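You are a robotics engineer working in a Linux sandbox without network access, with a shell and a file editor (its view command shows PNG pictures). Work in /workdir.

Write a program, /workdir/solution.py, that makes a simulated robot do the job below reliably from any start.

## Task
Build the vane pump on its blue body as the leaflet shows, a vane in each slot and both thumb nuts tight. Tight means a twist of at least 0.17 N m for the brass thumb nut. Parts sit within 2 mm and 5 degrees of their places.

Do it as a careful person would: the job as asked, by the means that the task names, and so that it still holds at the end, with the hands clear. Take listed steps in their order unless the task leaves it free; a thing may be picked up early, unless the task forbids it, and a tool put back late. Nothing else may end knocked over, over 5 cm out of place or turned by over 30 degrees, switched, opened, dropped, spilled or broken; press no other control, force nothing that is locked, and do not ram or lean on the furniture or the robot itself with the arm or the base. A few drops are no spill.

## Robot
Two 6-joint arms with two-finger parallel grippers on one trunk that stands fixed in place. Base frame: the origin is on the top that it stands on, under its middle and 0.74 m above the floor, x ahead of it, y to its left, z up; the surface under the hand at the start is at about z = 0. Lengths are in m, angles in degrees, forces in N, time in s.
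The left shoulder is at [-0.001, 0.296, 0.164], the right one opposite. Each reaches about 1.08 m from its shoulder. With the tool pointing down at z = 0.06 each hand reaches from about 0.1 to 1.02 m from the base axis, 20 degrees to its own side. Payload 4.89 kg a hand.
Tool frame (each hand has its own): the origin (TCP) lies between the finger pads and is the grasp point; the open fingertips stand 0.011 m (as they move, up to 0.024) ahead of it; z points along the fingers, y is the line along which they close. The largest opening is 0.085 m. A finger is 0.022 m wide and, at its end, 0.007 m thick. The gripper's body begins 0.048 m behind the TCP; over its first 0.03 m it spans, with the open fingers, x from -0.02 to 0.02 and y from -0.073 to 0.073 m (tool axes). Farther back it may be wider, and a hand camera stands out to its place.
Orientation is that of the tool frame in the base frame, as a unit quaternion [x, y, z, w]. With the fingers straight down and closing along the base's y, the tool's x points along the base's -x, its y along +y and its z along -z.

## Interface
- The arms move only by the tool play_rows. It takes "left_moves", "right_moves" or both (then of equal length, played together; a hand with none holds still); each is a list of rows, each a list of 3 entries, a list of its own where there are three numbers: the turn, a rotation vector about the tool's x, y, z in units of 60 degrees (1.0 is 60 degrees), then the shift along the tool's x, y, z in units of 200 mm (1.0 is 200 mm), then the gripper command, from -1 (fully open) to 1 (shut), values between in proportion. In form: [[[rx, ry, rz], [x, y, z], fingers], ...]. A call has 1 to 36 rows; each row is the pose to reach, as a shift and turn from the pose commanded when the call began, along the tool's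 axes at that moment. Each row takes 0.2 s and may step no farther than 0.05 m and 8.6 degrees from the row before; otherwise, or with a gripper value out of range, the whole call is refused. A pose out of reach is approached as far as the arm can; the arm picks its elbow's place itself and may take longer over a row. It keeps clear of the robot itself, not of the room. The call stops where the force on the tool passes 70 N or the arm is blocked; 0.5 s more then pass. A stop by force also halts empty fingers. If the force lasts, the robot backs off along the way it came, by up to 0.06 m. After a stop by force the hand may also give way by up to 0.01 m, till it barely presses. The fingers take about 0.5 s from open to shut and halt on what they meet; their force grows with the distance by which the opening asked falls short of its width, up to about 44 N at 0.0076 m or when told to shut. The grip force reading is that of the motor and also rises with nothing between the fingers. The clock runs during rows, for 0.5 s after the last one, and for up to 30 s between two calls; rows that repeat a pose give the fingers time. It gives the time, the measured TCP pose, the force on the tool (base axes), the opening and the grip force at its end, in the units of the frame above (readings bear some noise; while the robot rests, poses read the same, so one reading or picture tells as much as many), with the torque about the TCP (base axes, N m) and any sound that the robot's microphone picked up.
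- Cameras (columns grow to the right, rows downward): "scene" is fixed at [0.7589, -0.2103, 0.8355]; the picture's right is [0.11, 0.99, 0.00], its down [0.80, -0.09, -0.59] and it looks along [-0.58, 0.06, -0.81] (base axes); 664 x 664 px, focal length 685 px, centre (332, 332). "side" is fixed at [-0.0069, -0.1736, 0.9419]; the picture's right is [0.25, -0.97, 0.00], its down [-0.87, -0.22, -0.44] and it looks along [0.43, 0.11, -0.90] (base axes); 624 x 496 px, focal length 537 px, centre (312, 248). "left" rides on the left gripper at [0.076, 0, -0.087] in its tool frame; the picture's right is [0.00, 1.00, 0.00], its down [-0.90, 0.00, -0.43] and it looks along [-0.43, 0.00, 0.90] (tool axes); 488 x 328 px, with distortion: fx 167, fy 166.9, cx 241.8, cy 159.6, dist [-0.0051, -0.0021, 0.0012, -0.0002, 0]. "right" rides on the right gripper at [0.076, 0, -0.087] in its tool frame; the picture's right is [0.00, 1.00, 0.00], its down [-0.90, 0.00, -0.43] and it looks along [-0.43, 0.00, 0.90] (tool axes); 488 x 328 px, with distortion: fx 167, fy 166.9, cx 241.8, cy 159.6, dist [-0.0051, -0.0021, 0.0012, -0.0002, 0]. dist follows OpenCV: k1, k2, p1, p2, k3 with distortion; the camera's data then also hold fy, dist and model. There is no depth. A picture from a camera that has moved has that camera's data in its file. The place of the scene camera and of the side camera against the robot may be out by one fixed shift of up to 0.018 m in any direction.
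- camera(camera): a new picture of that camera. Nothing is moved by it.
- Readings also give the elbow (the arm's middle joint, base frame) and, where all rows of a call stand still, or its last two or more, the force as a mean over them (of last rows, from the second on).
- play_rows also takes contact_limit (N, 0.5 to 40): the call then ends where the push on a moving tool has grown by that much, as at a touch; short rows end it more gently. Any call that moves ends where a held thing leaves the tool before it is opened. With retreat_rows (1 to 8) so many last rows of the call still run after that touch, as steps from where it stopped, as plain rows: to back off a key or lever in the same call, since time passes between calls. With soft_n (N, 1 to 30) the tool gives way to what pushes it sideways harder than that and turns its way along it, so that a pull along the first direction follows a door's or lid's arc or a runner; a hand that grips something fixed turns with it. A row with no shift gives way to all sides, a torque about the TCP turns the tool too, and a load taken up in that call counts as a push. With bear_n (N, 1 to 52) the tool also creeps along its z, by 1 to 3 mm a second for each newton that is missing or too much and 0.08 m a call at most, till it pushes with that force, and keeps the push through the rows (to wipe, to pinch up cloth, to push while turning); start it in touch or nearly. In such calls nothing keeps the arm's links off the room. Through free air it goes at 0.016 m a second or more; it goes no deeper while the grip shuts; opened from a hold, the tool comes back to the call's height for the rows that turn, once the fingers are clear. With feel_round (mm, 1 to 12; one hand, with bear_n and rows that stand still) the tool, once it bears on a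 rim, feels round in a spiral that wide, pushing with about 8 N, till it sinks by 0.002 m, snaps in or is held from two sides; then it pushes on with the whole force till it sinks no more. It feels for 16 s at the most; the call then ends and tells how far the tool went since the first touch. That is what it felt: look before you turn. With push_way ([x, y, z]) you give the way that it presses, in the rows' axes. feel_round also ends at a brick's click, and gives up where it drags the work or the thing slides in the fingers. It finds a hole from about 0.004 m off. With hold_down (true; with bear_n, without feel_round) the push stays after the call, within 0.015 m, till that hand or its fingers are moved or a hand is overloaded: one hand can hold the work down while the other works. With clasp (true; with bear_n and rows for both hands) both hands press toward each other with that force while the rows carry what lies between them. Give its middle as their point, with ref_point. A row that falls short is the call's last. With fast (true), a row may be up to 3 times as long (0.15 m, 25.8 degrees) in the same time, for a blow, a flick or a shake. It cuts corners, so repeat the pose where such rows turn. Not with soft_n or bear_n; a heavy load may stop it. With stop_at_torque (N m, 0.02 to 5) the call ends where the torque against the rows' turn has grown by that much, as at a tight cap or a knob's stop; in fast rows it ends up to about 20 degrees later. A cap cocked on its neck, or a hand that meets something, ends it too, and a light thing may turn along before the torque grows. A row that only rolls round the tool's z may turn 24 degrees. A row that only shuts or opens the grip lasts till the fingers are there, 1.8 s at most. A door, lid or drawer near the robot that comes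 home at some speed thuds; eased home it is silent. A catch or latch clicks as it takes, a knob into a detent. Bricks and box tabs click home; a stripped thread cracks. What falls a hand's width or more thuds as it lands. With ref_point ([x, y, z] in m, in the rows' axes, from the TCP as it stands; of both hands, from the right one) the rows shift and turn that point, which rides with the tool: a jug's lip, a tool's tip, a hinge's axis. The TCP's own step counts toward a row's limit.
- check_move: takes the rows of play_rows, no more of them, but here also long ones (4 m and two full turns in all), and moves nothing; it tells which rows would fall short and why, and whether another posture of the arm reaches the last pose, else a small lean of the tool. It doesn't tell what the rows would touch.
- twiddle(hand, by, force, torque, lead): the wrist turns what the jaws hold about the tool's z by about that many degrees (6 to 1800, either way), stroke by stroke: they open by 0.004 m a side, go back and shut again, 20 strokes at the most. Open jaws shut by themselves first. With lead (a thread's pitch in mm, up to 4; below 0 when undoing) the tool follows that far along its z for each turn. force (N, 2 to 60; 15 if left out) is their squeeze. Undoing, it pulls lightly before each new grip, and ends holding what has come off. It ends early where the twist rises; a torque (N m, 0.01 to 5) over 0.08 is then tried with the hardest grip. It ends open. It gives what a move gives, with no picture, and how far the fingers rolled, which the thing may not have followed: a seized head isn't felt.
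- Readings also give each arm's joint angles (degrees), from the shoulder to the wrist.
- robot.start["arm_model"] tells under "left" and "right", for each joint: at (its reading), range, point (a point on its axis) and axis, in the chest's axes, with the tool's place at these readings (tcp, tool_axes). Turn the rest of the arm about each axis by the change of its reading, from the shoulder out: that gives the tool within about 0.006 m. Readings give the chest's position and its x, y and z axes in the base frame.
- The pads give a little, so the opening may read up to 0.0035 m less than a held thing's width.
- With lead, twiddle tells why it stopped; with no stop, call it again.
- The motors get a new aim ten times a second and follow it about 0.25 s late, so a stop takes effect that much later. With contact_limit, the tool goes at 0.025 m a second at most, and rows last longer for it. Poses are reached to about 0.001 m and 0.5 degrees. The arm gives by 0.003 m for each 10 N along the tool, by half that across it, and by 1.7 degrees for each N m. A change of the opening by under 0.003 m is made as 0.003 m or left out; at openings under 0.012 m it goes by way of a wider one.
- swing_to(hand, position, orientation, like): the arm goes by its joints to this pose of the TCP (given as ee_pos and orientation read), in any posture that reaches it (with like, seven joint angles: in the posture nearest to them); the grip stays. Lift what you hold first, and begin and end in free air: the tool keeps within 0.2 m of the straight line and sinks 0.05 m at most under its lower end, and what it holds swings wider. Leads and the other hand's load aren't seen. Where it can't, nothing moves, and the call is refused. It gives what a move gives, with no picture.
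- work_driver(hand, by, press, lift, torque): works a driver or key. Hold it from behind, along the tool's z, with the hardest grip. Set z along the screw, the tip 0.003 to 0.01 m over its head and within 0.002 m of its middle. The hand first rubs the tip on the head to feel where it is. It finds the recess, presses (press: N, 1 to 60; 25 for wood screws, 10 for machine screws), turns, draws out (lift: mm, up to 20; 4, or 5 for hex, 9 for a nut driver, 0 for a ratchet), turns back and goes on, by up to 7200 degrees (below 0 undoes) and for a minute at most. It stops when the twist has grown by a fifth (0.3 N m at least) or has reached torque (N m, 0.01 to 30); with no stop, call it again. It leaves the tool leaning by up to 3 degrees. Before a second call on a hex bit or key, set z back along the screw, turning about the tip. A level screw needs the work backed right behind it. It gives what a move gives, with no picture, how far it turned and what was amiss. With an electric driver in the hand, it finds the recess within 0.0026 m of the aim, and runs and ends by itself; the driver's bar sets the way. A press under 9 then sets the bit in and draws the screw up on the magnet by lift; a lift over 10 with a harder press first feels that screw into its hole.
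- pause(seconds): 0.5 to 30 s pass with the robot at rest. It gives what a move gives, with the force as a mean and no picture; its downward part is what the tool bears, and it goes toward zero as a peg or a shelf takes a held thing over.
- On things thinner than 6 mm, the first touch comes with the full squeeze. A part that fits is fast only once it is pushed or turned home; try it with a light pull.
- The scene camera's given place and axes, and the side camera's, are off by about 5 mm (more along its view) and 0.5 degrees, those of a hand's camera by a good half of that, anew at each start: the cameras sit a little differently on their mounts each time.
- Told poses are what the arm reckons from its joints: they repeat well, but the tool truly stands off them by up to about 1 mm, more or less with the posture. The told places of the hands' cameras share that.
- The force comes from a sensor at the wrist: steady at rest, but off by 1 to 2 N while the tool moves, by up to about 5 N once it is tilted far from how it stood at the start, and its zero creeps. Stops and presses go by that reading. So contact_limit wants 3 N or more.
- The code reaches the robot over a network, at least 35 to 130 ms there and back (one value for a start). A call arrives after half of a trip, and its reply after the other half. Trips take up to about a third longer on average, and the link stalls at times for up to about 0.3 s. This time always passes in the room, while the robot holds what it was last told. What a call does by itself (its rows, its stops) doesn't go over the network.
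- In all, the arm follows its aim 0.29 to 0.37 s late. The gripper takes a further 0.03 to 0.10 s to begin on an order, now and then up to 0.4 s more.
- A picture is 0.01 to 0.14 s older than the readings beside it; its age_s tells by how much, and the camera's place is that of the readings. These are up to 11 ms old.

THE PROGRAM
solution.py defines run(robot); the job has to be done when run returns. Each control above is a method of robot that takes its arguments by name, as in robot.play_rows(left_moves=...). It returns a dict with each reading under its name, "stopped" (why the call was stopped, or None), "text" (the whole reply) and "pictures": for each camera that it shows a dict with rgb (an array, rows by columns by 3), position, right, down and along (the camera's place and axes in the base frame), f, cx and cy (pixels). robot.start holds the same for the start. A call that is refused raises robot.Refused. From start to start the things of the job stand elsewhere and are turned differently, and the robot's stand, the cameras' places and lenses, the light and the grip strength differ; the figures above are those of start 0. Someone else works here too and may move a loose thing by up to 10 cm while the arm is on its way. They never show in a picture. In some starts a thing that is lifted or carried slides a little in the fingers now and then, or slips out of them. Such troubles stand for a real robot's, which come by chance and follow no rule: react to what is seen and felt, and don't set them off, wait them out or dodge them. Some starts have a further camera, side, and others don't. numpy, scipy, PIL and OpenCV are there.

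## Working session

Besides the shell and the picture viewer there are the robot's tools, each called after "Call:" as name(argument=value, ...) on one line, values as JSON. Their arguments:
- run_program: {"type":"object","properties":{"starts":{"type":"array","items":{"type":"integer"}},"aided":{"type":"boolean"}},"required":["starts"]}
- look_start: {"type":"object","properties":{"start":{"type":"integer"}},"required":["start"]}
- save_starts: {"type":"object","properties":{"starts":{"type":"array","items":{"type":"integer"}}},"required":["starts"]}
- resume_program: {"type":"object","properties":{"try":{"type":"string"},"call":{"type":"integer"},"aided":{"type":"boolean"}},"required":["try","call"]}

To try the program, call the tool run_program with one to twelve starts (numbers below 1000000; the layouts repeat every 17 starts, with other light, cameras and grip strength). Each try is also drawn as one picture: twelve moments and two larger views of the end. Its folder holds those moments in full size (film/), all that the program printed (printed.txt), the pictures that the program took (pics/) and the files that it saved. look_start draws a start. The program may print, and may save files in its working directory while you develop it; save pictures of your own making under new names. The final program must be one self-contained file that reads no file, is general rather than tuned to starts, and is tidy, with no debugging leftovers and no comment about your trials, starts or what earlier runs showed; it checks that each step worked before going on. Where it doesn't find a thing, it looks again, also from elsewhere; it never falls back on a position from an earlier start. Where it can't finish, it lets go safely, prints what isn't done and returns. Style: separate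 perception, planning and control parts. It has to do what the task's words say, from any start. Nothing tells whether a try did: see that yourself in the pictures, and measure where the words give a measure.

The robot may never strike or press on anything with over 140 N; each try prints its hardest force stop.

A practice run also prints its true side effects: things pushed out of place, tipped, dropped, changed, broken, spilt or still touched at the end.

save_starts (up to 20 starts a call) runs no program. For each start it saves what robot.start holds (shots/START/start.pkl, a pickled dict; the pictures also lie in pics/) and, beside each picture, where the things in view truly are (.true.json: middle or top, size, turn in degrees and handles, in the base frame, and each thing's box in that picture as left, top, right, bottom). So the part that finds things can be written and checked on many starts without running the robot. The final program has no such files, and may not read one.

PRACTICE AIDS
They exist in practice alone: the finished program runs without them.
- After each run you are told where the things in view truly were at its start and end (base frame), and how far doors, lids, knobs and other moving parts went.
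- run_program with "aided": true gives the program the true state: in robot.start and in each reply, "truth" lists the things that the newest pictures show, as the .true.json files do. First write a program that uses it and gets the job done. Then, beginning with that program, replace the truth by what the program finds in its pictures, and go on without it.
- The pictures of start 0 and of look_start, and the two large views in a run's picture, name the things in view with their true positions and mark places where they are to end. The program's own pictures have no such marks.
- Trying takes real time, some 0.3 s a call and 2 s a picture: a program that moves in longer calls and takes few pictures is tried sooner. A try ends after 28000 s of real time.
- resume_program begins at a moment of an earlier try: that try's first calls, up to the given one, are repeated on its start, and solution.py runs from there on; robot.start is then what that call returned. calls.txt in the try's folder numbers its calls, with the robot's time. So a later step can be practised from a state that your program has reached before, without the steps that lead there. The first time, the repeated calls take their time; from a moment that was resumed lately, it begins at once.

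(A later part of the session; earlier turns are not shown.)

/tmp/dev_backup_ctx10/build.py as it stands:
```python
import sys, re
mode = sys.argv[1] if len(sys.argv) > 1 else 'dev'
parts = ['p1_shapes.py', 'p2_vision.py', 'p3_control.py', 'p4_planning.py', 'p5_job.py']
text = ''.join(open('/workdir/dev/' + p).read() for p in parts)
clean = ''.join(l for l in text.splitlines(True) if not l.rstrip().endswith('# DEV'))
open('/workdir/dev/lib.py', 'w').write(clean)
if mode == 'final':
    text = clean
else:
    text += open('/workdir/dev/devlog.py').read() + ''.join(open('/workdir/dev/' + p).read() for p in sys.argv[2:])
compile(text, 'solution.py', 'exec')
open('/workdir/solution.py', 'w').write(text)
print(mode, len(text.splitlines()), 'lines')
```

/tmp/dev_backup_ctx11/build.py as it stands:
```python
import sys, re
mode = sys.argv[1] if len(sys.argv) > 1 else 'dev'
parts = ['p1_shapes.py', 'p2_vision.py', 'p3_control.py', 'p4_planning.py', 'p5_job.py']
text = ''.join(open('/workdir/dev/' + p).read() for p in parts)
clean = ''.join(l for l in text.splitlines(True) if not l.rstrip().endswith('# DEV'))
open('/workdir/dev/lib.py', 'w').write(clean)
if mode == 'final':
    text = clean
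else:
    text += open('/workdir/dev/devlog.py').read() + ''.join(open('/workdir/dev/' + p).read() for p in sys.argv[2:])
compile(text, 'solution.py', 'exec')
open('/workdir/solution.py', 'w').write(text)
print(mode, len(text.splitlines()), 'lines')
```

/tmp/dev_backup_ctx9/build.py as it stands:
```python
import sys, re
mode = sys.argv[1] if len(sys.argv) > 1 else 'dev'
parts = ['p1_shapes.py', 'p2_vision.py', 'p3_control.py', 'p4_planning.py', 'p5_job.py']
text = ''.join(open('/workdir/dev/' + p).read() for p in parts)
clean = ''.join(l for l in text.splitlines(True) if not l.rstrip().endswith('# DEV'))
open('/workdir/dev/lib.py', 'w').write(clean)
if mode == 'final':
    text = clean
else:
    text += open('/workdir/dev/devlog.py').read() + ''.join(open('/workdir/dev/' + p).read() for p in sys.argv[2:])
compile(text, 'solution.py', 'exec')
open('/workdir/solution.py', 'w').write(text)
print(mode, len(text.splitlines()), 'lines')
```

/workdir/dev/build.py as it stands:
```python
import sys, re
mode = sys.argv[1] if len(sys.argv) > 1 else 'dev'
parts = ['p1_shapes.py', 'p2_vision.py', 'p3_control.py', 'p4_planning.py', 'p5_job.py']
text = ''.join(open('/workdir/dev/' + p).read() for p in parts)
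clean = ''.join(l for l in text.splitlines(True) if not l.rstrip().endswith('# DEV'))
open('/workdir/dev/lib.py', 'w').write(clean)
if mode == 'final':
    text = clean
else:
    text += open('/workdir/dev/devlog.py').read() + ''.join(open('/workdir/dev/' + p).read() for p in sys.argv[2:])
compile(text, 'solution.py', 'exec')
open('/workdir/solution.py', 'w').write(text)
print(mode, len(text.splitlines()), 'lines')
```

```bash
cd /workdir/dev && python build.py final >/dev/null; cp ../solution.py /tmp/cur_final.py; cp final_v2.py ../solution.py; diff final_v2.py /tmp/cur_final.py
```

```text
759a760,774
> def slot_shadow(slot, views, shaft):
>     """How much dark gap shows between a vane and the inner end of its slot, as the width of a black one.
> 
>     slot is the rotor's pose, turned to have the slot along its x. Where no view shows that end, the gap is endless.
>     """
>     radii, widths = np.arange(12.5, 22, 0.25), []
>     points = transform(slot, [(radius, across, ROTOR.height) for radius in radii for across in (-1.2, 0, 1.2)])
>     for view in views:
>         uv, back = view.project(points), inverse(shaft)
>         if view.shows(uv).all() and not SHAFT.hides(transform(back, points), transform(back, view.eye), 1.0).any():
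>             light = view.colours(uv.reshape(len(radii), -1, 2)).sum((1, 2))
>             widths.append(np.clip(0.92 - light / np.median(light[radii > 19.5]), 0, 1)[radii < 19.5].sum() * 0.25)
>     return float(np.median(widths)) if widths else np.inf
> 
> 
1264,1265c1279,1280
< def plan_stroke(hand, spots, obstacles):
<     """The tool's poses, leaning alike, with one corner of the shut fingertips on each of these spots, or None."""
---
> def strokes(hand, spots, obstacles):
>     """Sets of the tool's poses, leaning alike, with one corner of the shut fingertips on each of these spots."""
1266a1282
>     obstacles = [(solid, place) for solid, place in obstacles if solid not in (RING, ROTOR, VANE)]
1272c1288
<             gap = min(clearance(shifted(tool, z=5), 0, obstacles) for tool in tools)
---
>             gap = min(clearance(shifted(tool, z=-2), 0, obstacles) for tool in tools)
1274,1276c1290,1291
<                 options.append((awkwardness(hand, tools[0]) + max(0.0, 4 - gap), tools))
<     return next((tools for tools in cheapest_first(options)[:40]
<                  if hand.reaches(at_height(tools[0], TRAVEL_HEIGHT), *tools)), None)
---
>                 options.append((awkwardness(hand, tools[0]) + max(0.0, 5 - gap), tools))
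>     return cheapest_first(options)
1436a1452
> SHADOW_BARS = (0.4, 0.45, 0.55, 0.7, 0.9, 1.1)
1680,1681c1696,1697
<     def take_stock(self, spot):
<         """Looks round a spot, gives up the poses that no longer hold and finds the lost parts there."""
---
>     def views_of(self, spot, heights=(LOOK_HEIGHT, SURVEY_HEIGHT)):
>         """Pictures round a spot, from the first hand that gets more than one."""
1686c1702,1718
<                 views = self.look_round(spot)
---
>                 views = self.look_round(spot, heights, bench.things())
>         return views
> 
>     def vanes_out(self, bar):
>         """Of the vanes with room to slide, those that aren't seen to be all the way in."""
>         bench = self.bench
>         steps = [step for step in STEPS if step.kind is VANES and bore_beyond(step.seat) > ROTOR.radius + 3]
>         views = self.views_of(transform(bench.body, [0, 14, 0])[:2], (CLEAR_HEIGHT, LOOK_HEIGHT))
>         if not views:
>             return steps
>         shaft = bench.body @ pose(z=SHAFT_FOOT)
>         rotor = fit_pose([(ROTOR, ORIGIN)], at_height(shaft, BODY_TOP), views, (1, 1, 0, 0, 0, 2), [(SHAFT, shaft)]).pose
>         return [step for step in steps if slot_shadow(rotor @ pose(yaw=yaw_of(step.seat)), views, shaft) > bar]
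> 
>     def take_stock(self, spot):
>         """Looks round a spot, gives up the poses that no longer hold and finds the lost parts there."""
>         bench, views = self.bench, self.views_of(spot)
1774c1806
<         """Whether the hand has twice come away empty from about this pose."""
---
>         """Whether the hand has twice tried in vain from about this pose."""
1877c1909,1910
<         plan = self.first_possible(under_top, lambda hand: straightenings(hand, kind, under_top, upright, bench.things(part)))
---
>         things = bench.things(part)
>         plan = self.first_possible(under_top, lambda hand: straightenings(hand, kind, under_top, upright, things))
2057,2060c2090
<         """Strokes a vane from the cam ring toward the shaft with a corner of the fingertips.
< 
<         The corner lifts off on its way over the rotor's rim, for a hand that stops and backs off takes the vane along.
<         """
---
>         """Strokes a vane from the cam ring toward the shaft with a corner of the fingertips, lifting off over the rotor."""
2066,2074c2096,2104
<             tools = plan_stroke(hand, transform(bench.body, line), bench.things())
<             if tools:
<                 first, rim, last = tools
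<                 height = self.touch_down(first)
<                 stopped = hand.play(hand.way([at_height(rim, height), at_height(last, height + 3.5)], 1.2, 4.0))
<                 if stopped or apart(hand.tool, last) > 3:
<                     raise Trouble("the stroke toward the shaft was held up")
<                 return
<         raise Trouble(f"the {step.name} can't be reached to draw it in")
---
>             for first, rim, last in strokes(hand, transform(bench.body, line), bench.things())[:40]:
>                 if not self.has_failed(hand, first) and hand.reaches(at_height(first, TRAVEL_HEIGHT), first, last):
>                     self.misses.append((hand, first))
>                     height = self.touch_down(first)
>                     stopped = hand.feel(at_height(rim, height), at_height(last, height + 3.5), limit=20, step=1.2)
>                     if stopped:
>                         raise Trouble("the stroke toward the shaft was held up")
>                     return
>         raise Trouble("it can't be reached to draw it in")
2077,2083c2107,2118
<         """A vane may slide outward as it drops into its slot, so those with room for that are twice drawn back."""
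<         for step in 2 * [step for step in STEPS if step.kind is VANES and bore_beyond(step.seat) > ROTOR.radius + 3]:
<             try:
<                 self.draw_in(step)
<             except Trouble as trouble:
<                 print(f"{step.name}: {trouble}.")
<             self.let_go()
---
>         """A vane may slide outward as it drops into its slot. Those that are seen to stand out are drawn back."""
>         steps = self.scout.vanes_out(SHADOW_BARS[0])
>         for bar in SHADOW_BARS[1:]:
>             for step in steps:
>                 try:
>                     self.draw_in(step)
>                 except Trouble as trouble:
>                     print(f"{step.name}: {trouble}.")
>                 self.let_go()
>             steps = steps and self.scout.vanes_out(bar)
>         for step in steps:
>             print(f"{step.name}: it still seems to stand out of its slot.")
```

```bash
cd /workdir/dev && cat p1_shapes.py
```

```text
"""Builds the vane pump: dowels, shaft, cam ring, rotor, vanes, cover and thumb nuts, in the leaflet's order.

Lengths are in mm and angles in degrees; poses are 4 x 4 matrices in the base frame.
The parts are GEOMETRY (shapes), PERCEPTION (pictures to poses), CONTROL (the hands),
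PLANNING (grasps, ways and the choice of hand) and THE JOB (the steps with their checks).
"""
import copy
import functools
import itertools
from dataclasses import dataclass, field

import cv2
import numpy as np
from scipy import fft
from scipy.spatial import ConvexHull
from scipy.spatial.transform import Rotation

# ====================================================================================== GEOMETRY

EDGE_SPACING = 1.8
ORIGIN = np.eye(4)


def pose(x=0.0, y=0.0, z=0.0, yaw=0.0, pitch=0.0, roll=0.0):
    result = np.eye(4)
    result[:3, :3] = Rotation.from_euler("ZYX", [yaw, pitch, roll], degrees=True).as_matrix()
    result[:3, 3] = x, y, z
    return result


def shifted(frame, x=0.0, y=0.0, z=0.0):
    return pose(x, y, z) @ frame


def at_height(frame, z):
    return shifted(frame, z=z - frame[2, 3])


def inverse(frame):
    return np.linalg.inv(frame)


def transform(frame, points):
    return np.asarray(points, float) @ frame[:3, :3].T + frame[:3, 3]


def place_of(frame):
    return frame[:3, 3].copy()


def spot_of(frame):
    return frame[:2, 3].copy()


def yaw_of(frame):
    return float(np.degrees(np.arctan2(frame[1, 0], frame[0, 0])))


def turn_of(frame):
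    return Rotation.from_matrix(frame[:3, :3]).as_rotvec(degrees=True)


def tilt_of(frame):
    return float(np.degrees(np.arccos(np.clip(frame[2, 2], -1, 1))))


def wrapped(angle, period=360.0):
    return (angle + period / 2) % period - period / 2


def polar(radius, angle):
    return radius * np.array([np.cos(np.radians(angle)), np.sin(np.radians(angle))])


def length(vector):
    return float(np.linalg.norm(vector))


def apart(one, other):
    """How far two spots or poses lie from each other, seen from above."""
    return length(np.subtract(*(item[:2, 3] if np.ndim(item) == 2 else item[:2] for item in (one, other))))


def left_of(vectors):
    return np.stack([-vectors[..., 1], vectors[..., 0]], -1)


class Disc:
    def __init__(self, radius, centre=(0.0, 0.0)):
        self.radius, self.centre = radius, np.array(centre, float)

    def distance(self, xy):
        return np.hypot(xy[..., 0] - self.centre[0], xy[..., 1] - self.centre[1]) - self.radius

    def rim(self, start=0.0, end=360.0):
        count = max(4, int(np.radians(end - start) * self.radius / min(EDGE_SPACING, self.radius / 2.5)))
        normals = polar(1.0, start + (np.arange(count) + 0.5) / count * (end - start)).T
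        return self.centre + self.radius * normals, left_of(normals)

    def uprights(self, eye):
        away = eye[:2] - self.centre
        if length(away) <= self.radius:
            return np.zeros((0, 2))
        bearing = np.degrees(np.arctan2(away[1], away[0]))
        half = np.degrees(np.arccos(self.radius / length(away)))
        return self.centre + polar(self.radius, bearing + np.array([-half, half])).T


class Polygon:
    """A convex outline with its corners in counter-clockwise order."""

    def __init__(self, corners):
        self.corners = np.array(corners, float)
        self.sides = np.roll(self.corners, -1, 0) - self.corners
        self.normals = -left_of(self.sides) / np.linalg.norm(self.sides, axis=1, keepdims=True)

    def distance(self, xy):
        return (xy @ self.normals.T - (self.corners * self.normals).sum(1)).max(-1)

    def rim(self):
        points, tangents = [], []
        for corner, side in zip(self.corners, self.sides):
            span = length(side)
            count = max(3, int(span / (EDGE_SPACING if span < 60 else 2 * EDGE_SPACING)))
            points.append(corner + np.linspace(1.2 / span, 1 - 1.2 / span, count)[:, None] * side)
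            tangents.append(np.tile(side / span, (count, 1)))
        return np.vstack(points), np.vstack(tangents)

    def uprights(self, eye):
        return self.corners


def rectangle(size_x, size_y, centre=(0.0, 0.0), angle=0.0):
    corners = np.array([[1, 1], [-1, 1], [-1, -1], [1, -1]]) * [size_x / 2, size_y / 2]
    return Polygon(corners @ pose(yaw=angle)[:2, :2].T + centre)


def hexagon(across_flats, centre=(0.0, 0.0)):
    return Polygon(polar(across_flats / np.sqrt(3), 30 + 60 * np.arange(6)).T + centre)


class Prism:
    """Outlines less holes, drawn up between two heights. Marks are further lines on its top."""

    def __init__(self, low, high, outlines, holes=(), marks=(), rims=(0.5, 1.0), sides=0.7):
        self.low, self.high, self.outlines, self.holes = low, high, list(outlines), list(holes)
        self.side_weight = sides
        points, tangents = (np.vstack(part) for part in zip(*(s.rim() for s in self.outlines + self.holes)))
        on_rim = abs(self.distance(points)) < 0.01
        points, tangents = points[on_rim], tangents[on_rim]
        self.centre = (points.min(0) + points.max(0)) / 2
        self.radius = np.linalg.norm(points - self.centre, axis=1).max() + 1.5
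        lines = [(points, tangents, low, rims[0]), (points, tangents, high, rims[1])]
        lines += [(*mark, high, 1.0) for mark in marks]
        self.rims = np.vstack([np.c_[p, np.full(len(p), z), t, np.zeros(len(p)), np.full(len(p), weight)]
                               for p, t, z, weight in lines])

    def distance(self, xy):
        return np.max([np.min([s.distance(xy) for s in self.outlines], 0)] + [-h.distance(xy) for h in self.holes], 0)

    def points(self):
        """Points on its rims and, more thinly, on the walls between them."""
        foot = self.rims[self.rims[:, 2] == self.low, :3]
        walls = [foot[::3] + [0, 0, rise] for rise in np.arange(10, self.high - self.low - 4, 10)]
        return np.vstack([self.rims[:, :3], *walls])

    def edges(self, eye):
        """Rows of point, tangent and weight for the rims and for the upright edges seen from the eye."""
        feet = np.vstack([s.uprights(eye) for s in self.outlines + self.holes])
        feet = feet[abs(self.distance(feet)) < 0.01]
        heights = np.arange(self.low + 1.5, self.high - 1.0, 1.3 * EDGE_SPACING)
        uprights = [[*foot, z, 0, 0, 1, self.side_weight] for foot in feet for z in heights]
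        return np.vstack([self.rims, np.reshape(uprights, (-1, 7))])

    def hides(self, points, eye, margin):
        ray = eye - points
        rise = np.where(abs(ray[:, 2]) < 1e-6, 1e-6, ray[:, 2])
        levels = np.array([[self.low - margin], [self.high + margin]])
        crossings = np.sort((levels - points[:, 2]) / rise, axis=0)
        run = np.maximum(np.linalg.norm(ray[:, :2], axis=1), 1e-6)
        nearest = ((self.centre - points[:, :2]) * ray[:, :2]).sum(1) / run ** 2
        miss = np.linalg.norm(points[:, :2] + nearest[:, None] * ray[:, :2] - self.centre, axis=1)
        half = np.sqrt(np.maximum((self.radius + margin) ** 2 - miss ** 2, 0)) / run
        clear = (max(margin, 0) * 2) / np.linalg.norm(ray, axis=1)
        first = np.max([crossings[0], nearest - half, clear], 0)
        last = np.min([crossings[1], nearest + half, np.ones(len(points))], 0)
        hidden = last > first
        steps = first[hidden, None] + np.linspace(0, 1, 12) ** 1.5 * (last - first)[hidden, None]
        samples = points[hidden, None, :2] + steps[..., None] * ray[hidden, None, :2]
        hidden[hidden] = self.distance(samples).min(1) < margin
        return hidden


class Solid:
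    """A shape made of prisms. A steel rod on its side mirrors the bench in its flanks and shows as a thinner gleam,
    which is made for the bearing at which its upper side lies in its own frame."""

    def __init__(self, *prisms, gleam=None):
        self.prisms, self.gleam = prisms, gleam
        self.height = max(prism.high for prism in prisms)
        self.points = np.vstack([prism.points() for prism in prisms])
        self.middle = np.array([0, 0, self.height / 2])
        self.radius = float(np.linalg.norm(self.points[:, :2], axis=1).max())

    def core(self):
        """Points all through its inside."""
        step = 1.0 if self.radius < 20 else 3.0
        across = np.arange(-round(self.radius / step), round(self.radius / step) + 1) * step
        grid = np.stack(np.meshgrid(across, across, np.arange(1.2, self.height, step)), -1).reshape(-1, 3)
        return grid[self.distance(grid) < -1.1]

    def look(self, place):
        """The shape that the eye makes out at this pose."""
        if self.gleam is None or abs(place[2, 2]) > 0.8:
            return self
        return self.gleam(5 * round(np.degrees(np.arctan2(place[2, 1], place[2, 0])) / 5))

    def upper_side(self, place):
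        """Points just under the faces that look upward at this pose."""
        upper = self.core[self.distance(self.core + (2.6 if self.radius < 20 else 7.0) * place[2, :3]) > 0]
        return upper[::len(upper) // 150 + 1]

    def hides(self, points, eye, margin):
        return np.any([prism.hides(points, eye, margin) for prism in self.prisms], 0)

    def distance(self, points):
        return np.min([np.max([p.distance(points[:, :2]), points[:, 2] - p.high, p.low - points[:, 2]], 0)
                       for p in self.prisms], 0)

    def edges(self, eye, faint=False):
        rows = np.vstack([prism.edges(eye) for prism in self.prisms])
        rows = rows[(rows[:, 6] > 0) | faint]
        return rows[~self.hides(rows[:, :3], eye, -0.15)]

    def flipped(self, place):
        """The pose in which it takes up the same room with its ends changed over."""
        return place @ pose(z=self.height, pitch=180)

    def resting(self, turn):
        """Its pose on the bench when turned this way, with its middle over the origin."""
        return shifted(turn, *-transform(turn, self.middle)[:2], -transform(turn, self.points)[:, 2].min())


@functools.lru_cache(maxsize=None)
def dowel_gleam(_):
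    return Solid(Prism(CHAMFER, 48 - CHAMFER, [Disc(2.5)], rims=(0.7, 0.7), sides=1))


@functools.lru_cache(maxsize=None)
def shaft_gleam(up):
    return Solid(Prism(CHAMFER, 33, [Disc(4.5, polar(1.8, up))], rims=(1, 0), sides=0.6),
                 Prism(33.2, 56.8, [rectangle(0.2, 8.8, polar(7.4, up), up)], rims=(1.5, 1.5), sides=0.7),
                 Prism(57, 96 - CHAMFER, [Disc(4.0, polar(1.6, up))], rims=(0, 1), sides=0.6))


# The parts, each in a frame with its origin in the middle of its foot.
EAR_CIRCLE = 45.6
STUDS = [polar(EAR_CIRCLE, angle) for angle in (20, 200)]
DOWEL_HOLES = [polar(EAR_CIRCLE, angle) for angle in (110, 305)]
PLATE_TOP, BODY_TOP, RING_TOP, COVER_TOP, STUD_TOP = 7.5, 40.0, 66.0, 75.0, 85.8
DOWEL_FOOT, SHAFT_FOOT, VANE_CIRCLE, CHAMFER = 26.0, 8.0, 20.2, 0.6
FLANGE = [Disc(39.9)] + [Disc(9.25, ear) for ear in STUDS + DOWEL_HOLES]
EAR_HOLES = [Disc(4.35, ear) for ear in STUDS + DOWEL_HOLES]
BORE = Disc(31.4, (0, 3.3))
PORTS = [Disc(radius).rim(angle - 34, angle + 34) for radius in (20.5, 25.4) for angle in (0, 180)]
BOLTS = [Disc(5.0, (x, y)) for x in (-52.6, 52.6) for y in (-52.6, 52.6)]
FITTINGS = [rectangle(22, 12, polar(49, angle), angle) for angle in (160, 250)]

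BODY = Solid(
    Prism(0, PLATE_TOP, [rectangle(121.2, 121.2)], rims=(0, 0.6), sides=0),
    Prism(PLATE_TOP, PLATE_TOP + 4, BOLTS, rims=(0, 0.2), sides=0),
    Prism(15, 27, FITTINGS, rims=(0, 0), sides=0),
    Prism(PLATE_TOP, BODY_TOP - CHAMFER, FLANGE, [Disc(7.05)] + [Disc(4.0, hole) for hole in DOWEL_HOLES], PORTS,
          rims=(0, 1), sides=0),
    *[Prism(BODY_TOP, STUD_TOP - CHAMFER / 2, [Disc(3.3, stud)], rims=(0, 0.3), sides=0.4) for stud in STUDS])
RING = Solid(Prism(0, 26.0, FLANGE, [BORE] + EAR_HOLES))
COVER = Solid(Prism(0, 8.5, FLANGE, EAR_HOLES, rims=(0.3, 1)),
              Prism(8.5, 24.8, [Disc(13.4)], [Disc(6.45)], rims=(0, 1), sides=0.3))
SLOTS = [rectangle(20, 5.9, polar(22, angle), angle) for angle in range(0, 360, 60)]
ROTOR = Solid(Prism(0, 26.0, [Disc(26.7)], [hexagon(15.5)] + SLOTS, rims=(0.3, 1), sides=0.4))
NUT = Solid(Prism(0, 8, [Disc(7.8)], [Disc(4.5)], rims=(0.6, 0), sides=0.6),
            Prism(8, 20.9, [Disc(10.6)], [Disc(4.5)], rims=(0.4, 1)))
DOWEL = Solid(Prism(0, 48, [Disc(3.3)], rims=(0.7, 1), sides=0),
              Prism(CHAMFER, 48 - CHAMFER, [Disc(3.85)], rims=(0.4, 0), sides=1), gleam=dowel_gleam)
SHAFT = Solid(Prism(0, 33, [Disc(6.85)], rims=(0.5, 0), sides=1),
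              Prism(33, 57, [hexagon(15.0)], rims=(0.3, 0.7), sides=0.7),
              Prism(57, 96, [Disc(6.1)], rims=(0, 1), sides=1), gleam=shaft_gleam)
VANE = Solid(Prism(0, 26, [rectangle(14.8, 4.9)], rims=(1, 1), sides=1))

# The wooden holder, with the places of what stands in it.
HOLDER_FLOOR, HOLDER_TOP = 5.0, 14.0
HOLDER_DOWELS = [pose(x, 40, HOLDER_FLOOR) for x in (-48, 48)]
HOLDER_SHAFT = pose(0, 40, HOLDER_FLOOR)
HOLDER_VANES = [pose(x, y, HOLDER_FLOOR) for y in (-8, -46) for x in (-48, 0, 48)]
HOLDER = Solid(Prism(0, HOLDER_TOP, [rectangle(140, 130)],
                     [rectangle(16, 6, place_of(p)[:2]) for p in HOLDER_VANES]
                     + [Disc(4.5, place_of(p)[:2]) for p in HOLDER_DOWELS] + [Disc(7.3, place_of(HOLDER_SHAFT)[:2])],
                     rims=(0.3, 0.6), sides=0.3))


def fingertips(opening):
    """How far the fingertips stand ahead of the TCP at this opening."""
    return np.sqrt(57.5 ** 2 - (opening / 2 - 5.7) ** 2) - 33.0


def box_corners(x, y, z):
    return np.array(list(itertools.product(x, y, z)), float)


def gripper_hulls(opening):
    """Convex pieces of the gripper in the tool frame, each as its corner points."""
    half, tip = opening / 2, fingertips(opening)
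    finger = [
        box_corners((-11, 11), (half, half + 7.5), (tip - 38, tip)),
        np.vstack([box_corners((-8, 8), (half + 5, half + 12), (tip - 8,)),
                   box_corners((-13.5, 13.5), (half + 2, half + 16), (tip - 36, tip - 50))]),
        np.vstack([box_corners((-19.5, 19.5), (half + 1.5, half + 13), (tip - 38, tip - 50)),
                   box_corners((-19.5, 19.5), (7, 20), (-82,))]),
        np.vstack([box_corners((-13.5, 13.5), (half + 10, half + 31), (tip - 46, tip - 56)),
                   box_corners((-13.5, 13.5), (half / 6 + 50, half / 6 + 66), (-78,))]),
    ]
    palm = np.vstack([box_corners((-20, 20), (-18, 18), (-48.5,)), box_corners((-33, 33), (-35, 35), (-85, -110))])
    return finger + [piece * [1, -1, 1] for piece in finger] + [palm]


CAMERA_HOUSING = box_corners((30, 104), (-24, 24), (-76, -125))


@functools.lru_cache(maxsize=None)
def gripper_shape(opening):
    """The corners of the gripper with its camera, and the planes of its convex pieces."""
    pieces = gripper_hulls(opening) + [CAMERA_HOUSING]
    return np.vstack(pieces), [np.unique(ConvexHull(piece).equations.round(6), axis=0) for piece in pieces]
```

```bash
cd /workdir/dev && cat p3_control.py
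```

```text
# ====================================================================================== CONTROL

DOWN = pose(pitch=180)
FULL_OPENING = 85.0
WRIST_OFFSET, WRIST_LENGTH, WRIST_LINK, WRIST_RADIUS, LOWEST_WRIST = 133.3, 242.0, 99.7, 55.0, 156.0
LEAFLET_FOOT, LEAFLET_SLOPE, MAST_RADIUS = 445.0, 0.5, 65.0
PARKED_HEADING, SWING_RADIUS, SWING_HEIGHT = 160.0, 470.0, 420.0
ROWS_PER_MOVE = 21
PUSH_STEP, SAG_PER_NEWTON, GIVE_PER_NEWTON = 1.5, 0.06, 0.15


class Trouble(Exception):
    """A move didn't go as planned."""


class OutOfReach(Trouble):
    """The arm didn't get to where it was sent."""


def tool_pose(x, y, z, yaw):
    """The fingers straight down, with the camera looking along yaw."""
    return pose(x, y, z, yaw) @ DOWN


def tool_yaw(tool):
    return float(np.degrees(np.arctan2(-tool[0, 1], tool[1, 1])))


def lean_of(tool):
    return 180 - tilt_of(tool)


def keeps_off_leaflet(points):
    """Whether these points stay before the nearest place that the leaflet's sloping stand may have."""
    return (points[:, 0] - LEAFLET_SLOPE * points[:, 2]).max() < LEAFLET_FOOT


class Hand:
    """One arm with its gripper and camera. Its poses are in the frame in which its camera's places are told.

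    tool is where the hand stands and aim is where it was sent; the two differ a little at every stop.
    """

    def __init__(self, robot, side):
        self.robot, self.side = robot, side
        self.base = np.array(robot.start["arm_model"][side]["point"][0][:2]) * 1000
        self.outward = 1 if side == "left" else -1
        self.mount = Mount()
        self.asked_opening = FULL_OPENING
        self.offsets = []
        self.parked = False
        self.note(robot.start)
        self.aim = self.look().tool

    def note(self, reply):
        self.reply, self.view = reply, None
        self.told = np.eye(4)
        self.told[:3, :3] = Rotation.from_quat(reply[self.side + "_orientation"]).as_matrix()
        self.told[:3, 3] = np.array(reply[self.side + "_ee_pos"]) * 1000
        self.opening = reply[self.side + "_opening"] * 1000
        self.force = np.array(reply[self.side + "_wrist_force"])
        self.moment = np.array(reply[self.side + "_moment"])
        return reply["stopped"] if "stopped" in reply else None

    @property
    def tool(self):
        return self.view.tool if self.view else shifted(self.told, *np.mean(self.offsets, 0))

    def look(self):
        self.view = View(self.robot.camera(camera=self.side)["pictures"][self.side], self.mount, self.opening)
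        self.offsets = self.offsets[-7:] + [place_of(self.view.tool) - place_of(self.told)]
        return self.view

    def follow(self, sent):
        """Keeps the aim where the hand was sent, unless the hand has ended somewhere else."""
        miss, turn = place_of(self.tool) - place_of(sent), turn_of(self.tool @ inverse(sent))
        across, down = (0.25 if length(part) < 1.3 else 1.0 for part in (miss[:2], miss[2]))
        self.aim = shifted(sent, *(miss * [across, across, down]))
        if length(turn) > 0.9:
            self.aim[:3, :3] = self.tool[:3, :3]

    def unturned(self, tool, point):
        """The pose that puts a point of the hand where tool would, sparing the wrist a turn that is too small to make."""
        if length(turn_of(tool @ inverse(self.tool))) > 1.0:
            return tool
        return shifted(self.aim, *(transform(tool, point) - self.tool[:3, :3] @ point - place_of(self.aim)))

    def wrist(self, tool):
        """Where the wrist is at this pose, seen from the arm's base."""
        return transform(tool, [0, 0, -WRIST_LENGTH])[:2] - self.base

    def heading(self, tool):
        """Where the arm points at this pose."""
        away = self.wrist(tool)
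        aside = np.arcsin(min(1.0, WRIST_OFFSET / max(length(away), 1.0)))
        return float(np.degrees(np.arctan2(away[1], away[0]) + self.outward * aside))

    def twist(self, tool):
        """About how far the last joint is from its middle at this pose."""
        return wrapped(tool_yaw(tool) - self.heading(tool))

    def upright(self, x, y, z):
        """The fingers straight down at this place, with the last joint in its middle."""
        return tool_pose(x, y, z, self.heading(tool_pose(x, y, z, 0)))

    def is_at_ease(self, spot):
        """Whether the hand has room to move all round this spot."""
        return 270 < length(spot - self.base) < 790 and self.heading(tool_pose(*spot, 0, 0)) * self.outward > -56

    def between(self, start, end, step, turn_step):
        """Poses from start to end: round the arm's base where it's in the way, turning as the last joint allows."""
        swing = self.twist(end) - self.twist(start) + self.heading(end) - self.heading(start)
        rest = turn_of(inverse(start) @ pose(yaw=-swing) @ end)
        first, last = (complex(*(frame[:2, 3] - self.base)) for frame in (start, end))
        shares = np.linspace(0, 1, 41)
        track = first + shares * (last - first)
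        if abs(track).min() < min(abs(first), abs(last), 320) - 5:
            track = (np.interp(shares, (0, 1), np.abs([first, last]))
                     * np.exp(1j * np.interp(shares, (0, 1), np.angle([first, last]))))
        rise = end[2, 3] - start[2, 3]
        span = np.hypot(abs(np.diff(track)).max() * 40, rise)
        count = int(max(1, np.ceil(span / step), np.ceil((abs(swing) + length(rest)) / turn_step)))
        poses = []
        for share in np.arange(1, count + 1) / count:
            frame = twisted(pose(yaw=share * swing) @ start, np.r_[0, 0, 0, np.radians(rest * share)])
            spot = np.interp(share, shares, track)
            frame[:3, 3] = self.base[0] + spot.real, self.base[1] + spot.imag, start[2, 3] + share * rise
            poses.append(frame)
        return poses

    def way(self, stations, step, turn_step):
        starts = [self.aim] + list(stations)
        return [frame for start, end in zip(starts, stations) for frame in self.between(start, end, step, turn_step)]

    def rows(self, poses):
        back, turn, rows = inverse(self.aim), np.zeros(3), []
        fingers = float(np.clip(1 - 2 * self.asked_opening / FULL_OPENING, -1, 1))
        for frame in poses:
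            short = turn_of(back @ frame)
            ways_round = [short + laps * 360 * short / max(length(short), 1e-9) for laps in (0, -1, 1)]
            turn = ways_round[int(np.argmin([length(other - turn) for other in ways_round]))]
            rows.append([(turn / 60).round(7).tolist(), (place_of(back @ frame) / 200).round(7).tolist(), fingers])
        return {self.side + "_moves": rows}

    def keeps_off_room(self, tool):
        """Whether a leaning hand and its wrist stay off the bench, the leaflet's stand and the mast on the trunk."""
        if lean_of(tool) < 18:
            return True
        wrist = transform(tool, [0, 0, -WRIST_LENGTH])
        outward = tool[:2, 2] @ polar(1.0, self.heading(tool))
        sinking = WRIST_LINK * max(outward, 0.0) / np.hypot(outward, tool[2, 2])
        points = np.vstack([transform(tool, gripper_shape(40)[0]), wrist + [WRIST_RADIUS, 0, 0]])
        return (wrist[2] - sinking > LOWEST_WRIST and transform(tool, CAMERA_HOUSING)[:, 2].min() > 15
                and length(wrist[:2]) > MAST_RADIUS + WRIST_RADIUS and keeps_off_leaflet(points)
                and np.linalg.norm(points[:, :2], axis=1).min() > MAST_RADIUS)

    def may_reach(self, tool):
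        """A quick look at whether a pose lies within the arm's ring and the last joint's range, and before the mast."""
        wrist = self.wrist(tool)
        behind_mast = max(tool[0, 3], self.base[0] + wrist[0] - WRIST_RADIUS) < MAST_RADIUS and abs(tool[1, 3]) < 220
        return 225 < length(wrist) < 915 and abs(self.twist(tool)) < 168 and not behind_mast and self.keeps_off_room(tool)

    def reaches(self, *stations):
        """Whether the arm can go through these poses without meeting the robot or a joint's end."""
        if not (all(map(self.may_reach, stations)) and all(map(self.keeps_off_room, self.way(stations, 60, 20)))):
            return False
        try:
            reply = self.robot.check_move(**self.rows(self.way(stations, 150, 60)))
        except self.robot.Refused:
            return False
        return "fall short" not in reply["text"]

    def play(self, poses, **options):
        """Plays one call; returns why it stopped early, or None."""
        try:
            stopped = self.note(self.robot.play_rows(**self.rows(poses), **options))
        except self.robot.Refused as refusal:
            raise Trouble(f"a move of the {self.side} arm was refused: {refusal}") from refusal
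        self.follow(poses[-1])
        if stopped and "left the tool" in stopped:
            raise Trouble("the part slipped from the fingers")
        return stopped

    def settle(self):
        self.play([self.aim] * 5)

    def move(self, *stations, step=40.0):
        """Goes through free air by way of these poses."""
        poses = self.way(stations, step, 7.5)
        poses.append(poses[-1])
        for first in range(0, len(poses), ROWS_PER_MOVE):
            if first and length(place_of(self.aim) - place_of(poses[first])) > 48:
                raise OutOfReach(f"the {self.side} arm fell behind on its way")
            stopped = self.play(poses[first:first + ROWS_PER_MOVE])
            if stopped:
                raise Trouble(f"the {self.side} arm was {stopped}")
        if length(place_of(self.tool) - place_of(stations[-1])) > 15:
            raise OutOfReach(f"the {self.side} arm fell short of its aim")

    def travel(self, target, height):
        """Goes up to the height, across, and down to the target."""
        self.move(at_height(self.aim, max(height, self.aim[2, 3])), at_height(target, max(height, target[2, 3])), target)

    def rise(self, by, step=15.0):
        if by > 0.5:
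            self.move(shifted(self.aim, z=by), step=step)

    def rise_to(self, height, step=30.0):
        self.rise(height - self.aim[2, 3], step)

    def feel(self, *stations, limit=5.0, step=4.0):
        """Goes slowly by way of these poses; returns whether a touch ended the way."""
        poses = self.way(stations, step, 4.0)
        poses.append(poses[-1])
        return any(self.play(poses[first:first + 36], contact_limit=limit) for first in range(0, len(poses), 36))

    def push(self, target, force):
        """Goes straight down to the target, or till the push reaches this force, and then eases off.

        A loaded arm creeps outward, so each step steers against that. Returns how far the hand stayed above the target.
        """
        origin, rest, trim = self.aim, self.force, np.zeros(2)
        outward = polar(SAG_PER_NEWTON, self.heading(origin))
        for count in range(1, 40):
            load, miss = self.force - rest, place_of(self.tool) - place_of(target)
            if miss[2] < PUSH_STEP / 3 or load[2] >= force:
                break
            trim -= 0.5 * (miss[:2] - GIVE_PER_NEWTON * load[:2])
            sent = shifted(origin, *(trim - outward * max(load[2], 0)), -PUSH_STEP * count)
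            if self.play([sent] * 2):
                break
            self.aim = sent
            say(self, f"      push {count} miss {(place_of(self.tool) - place_of(target)).round(2)}")  # DEV
        left = self.tool[2, 3] - target[2, 3]
        self.play([shifted(origin, *(trim / 2), self.tool[2, 3] - origin[2, 3])] * 3)
        return left

    def bear(self, force, seconds=2.0, **options):
        """Lets the arm push down by itself with this force, then eases off without lifting."""
        downward = (-self.aim[2, :3]).round(5).tolist()
        self.play([self.aim] * round(seconds / 0.2), bear_n=force, push_way=downward, **options)
        say(self, f"    bearing {force}")  # DEV
        self.play([self.aim] * 6, bear_n=1, push_way=downward)

    def set_opening(self, width):
        if min(width, FULL_OPENING) != self.asked_opening:
            self.asked_opening = min(width, FULL_OPENING)
            self.play([self.aim])

    def screw(self, angle, pitch, torque):
        """Turns what stands between the fingers clockwise; returns why that ended early, or None."""
        try:
            stopped = self.note(self.robot.twiddle(hand=self.side, by=angle, lead=pitch, torque=torque))
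        except self.robot.Refused as refusal:
            raise Trouble(f"a turn of the {self.side} wrist was refused: {refusal}") from refusal
        self.asked_opening = self.opening
        self.follow(self.aim)
        return stopped

    def swung(self, heading):
        """The pose high up with the arm pointing this far to its own side."""
        yaw = heading * self.outward
        spot = self.base + polar(SWING_RADIUS, yaw) + polar(WRIST_OFFSET, yaw - 90 * self.outward)
        return tool_pose(*spot, SWING_HEIGHT, yaw)

    def park(self):
        """Swings the arm back, so that its shoulder leaves room for the other hand."""
        if not self.parked:
            heading = max(0.0, self.heading(self.aim) * self.outward)
            self.move(at_height(self.aim, max(self.aim[2, 3], 190)), self.swung(heading), self.swung(PARKED_HEADING))
            self.parked = True

    def unpark(self):
        if self.parked:
            self.parked = False
            self.move(self.swung(0))
```

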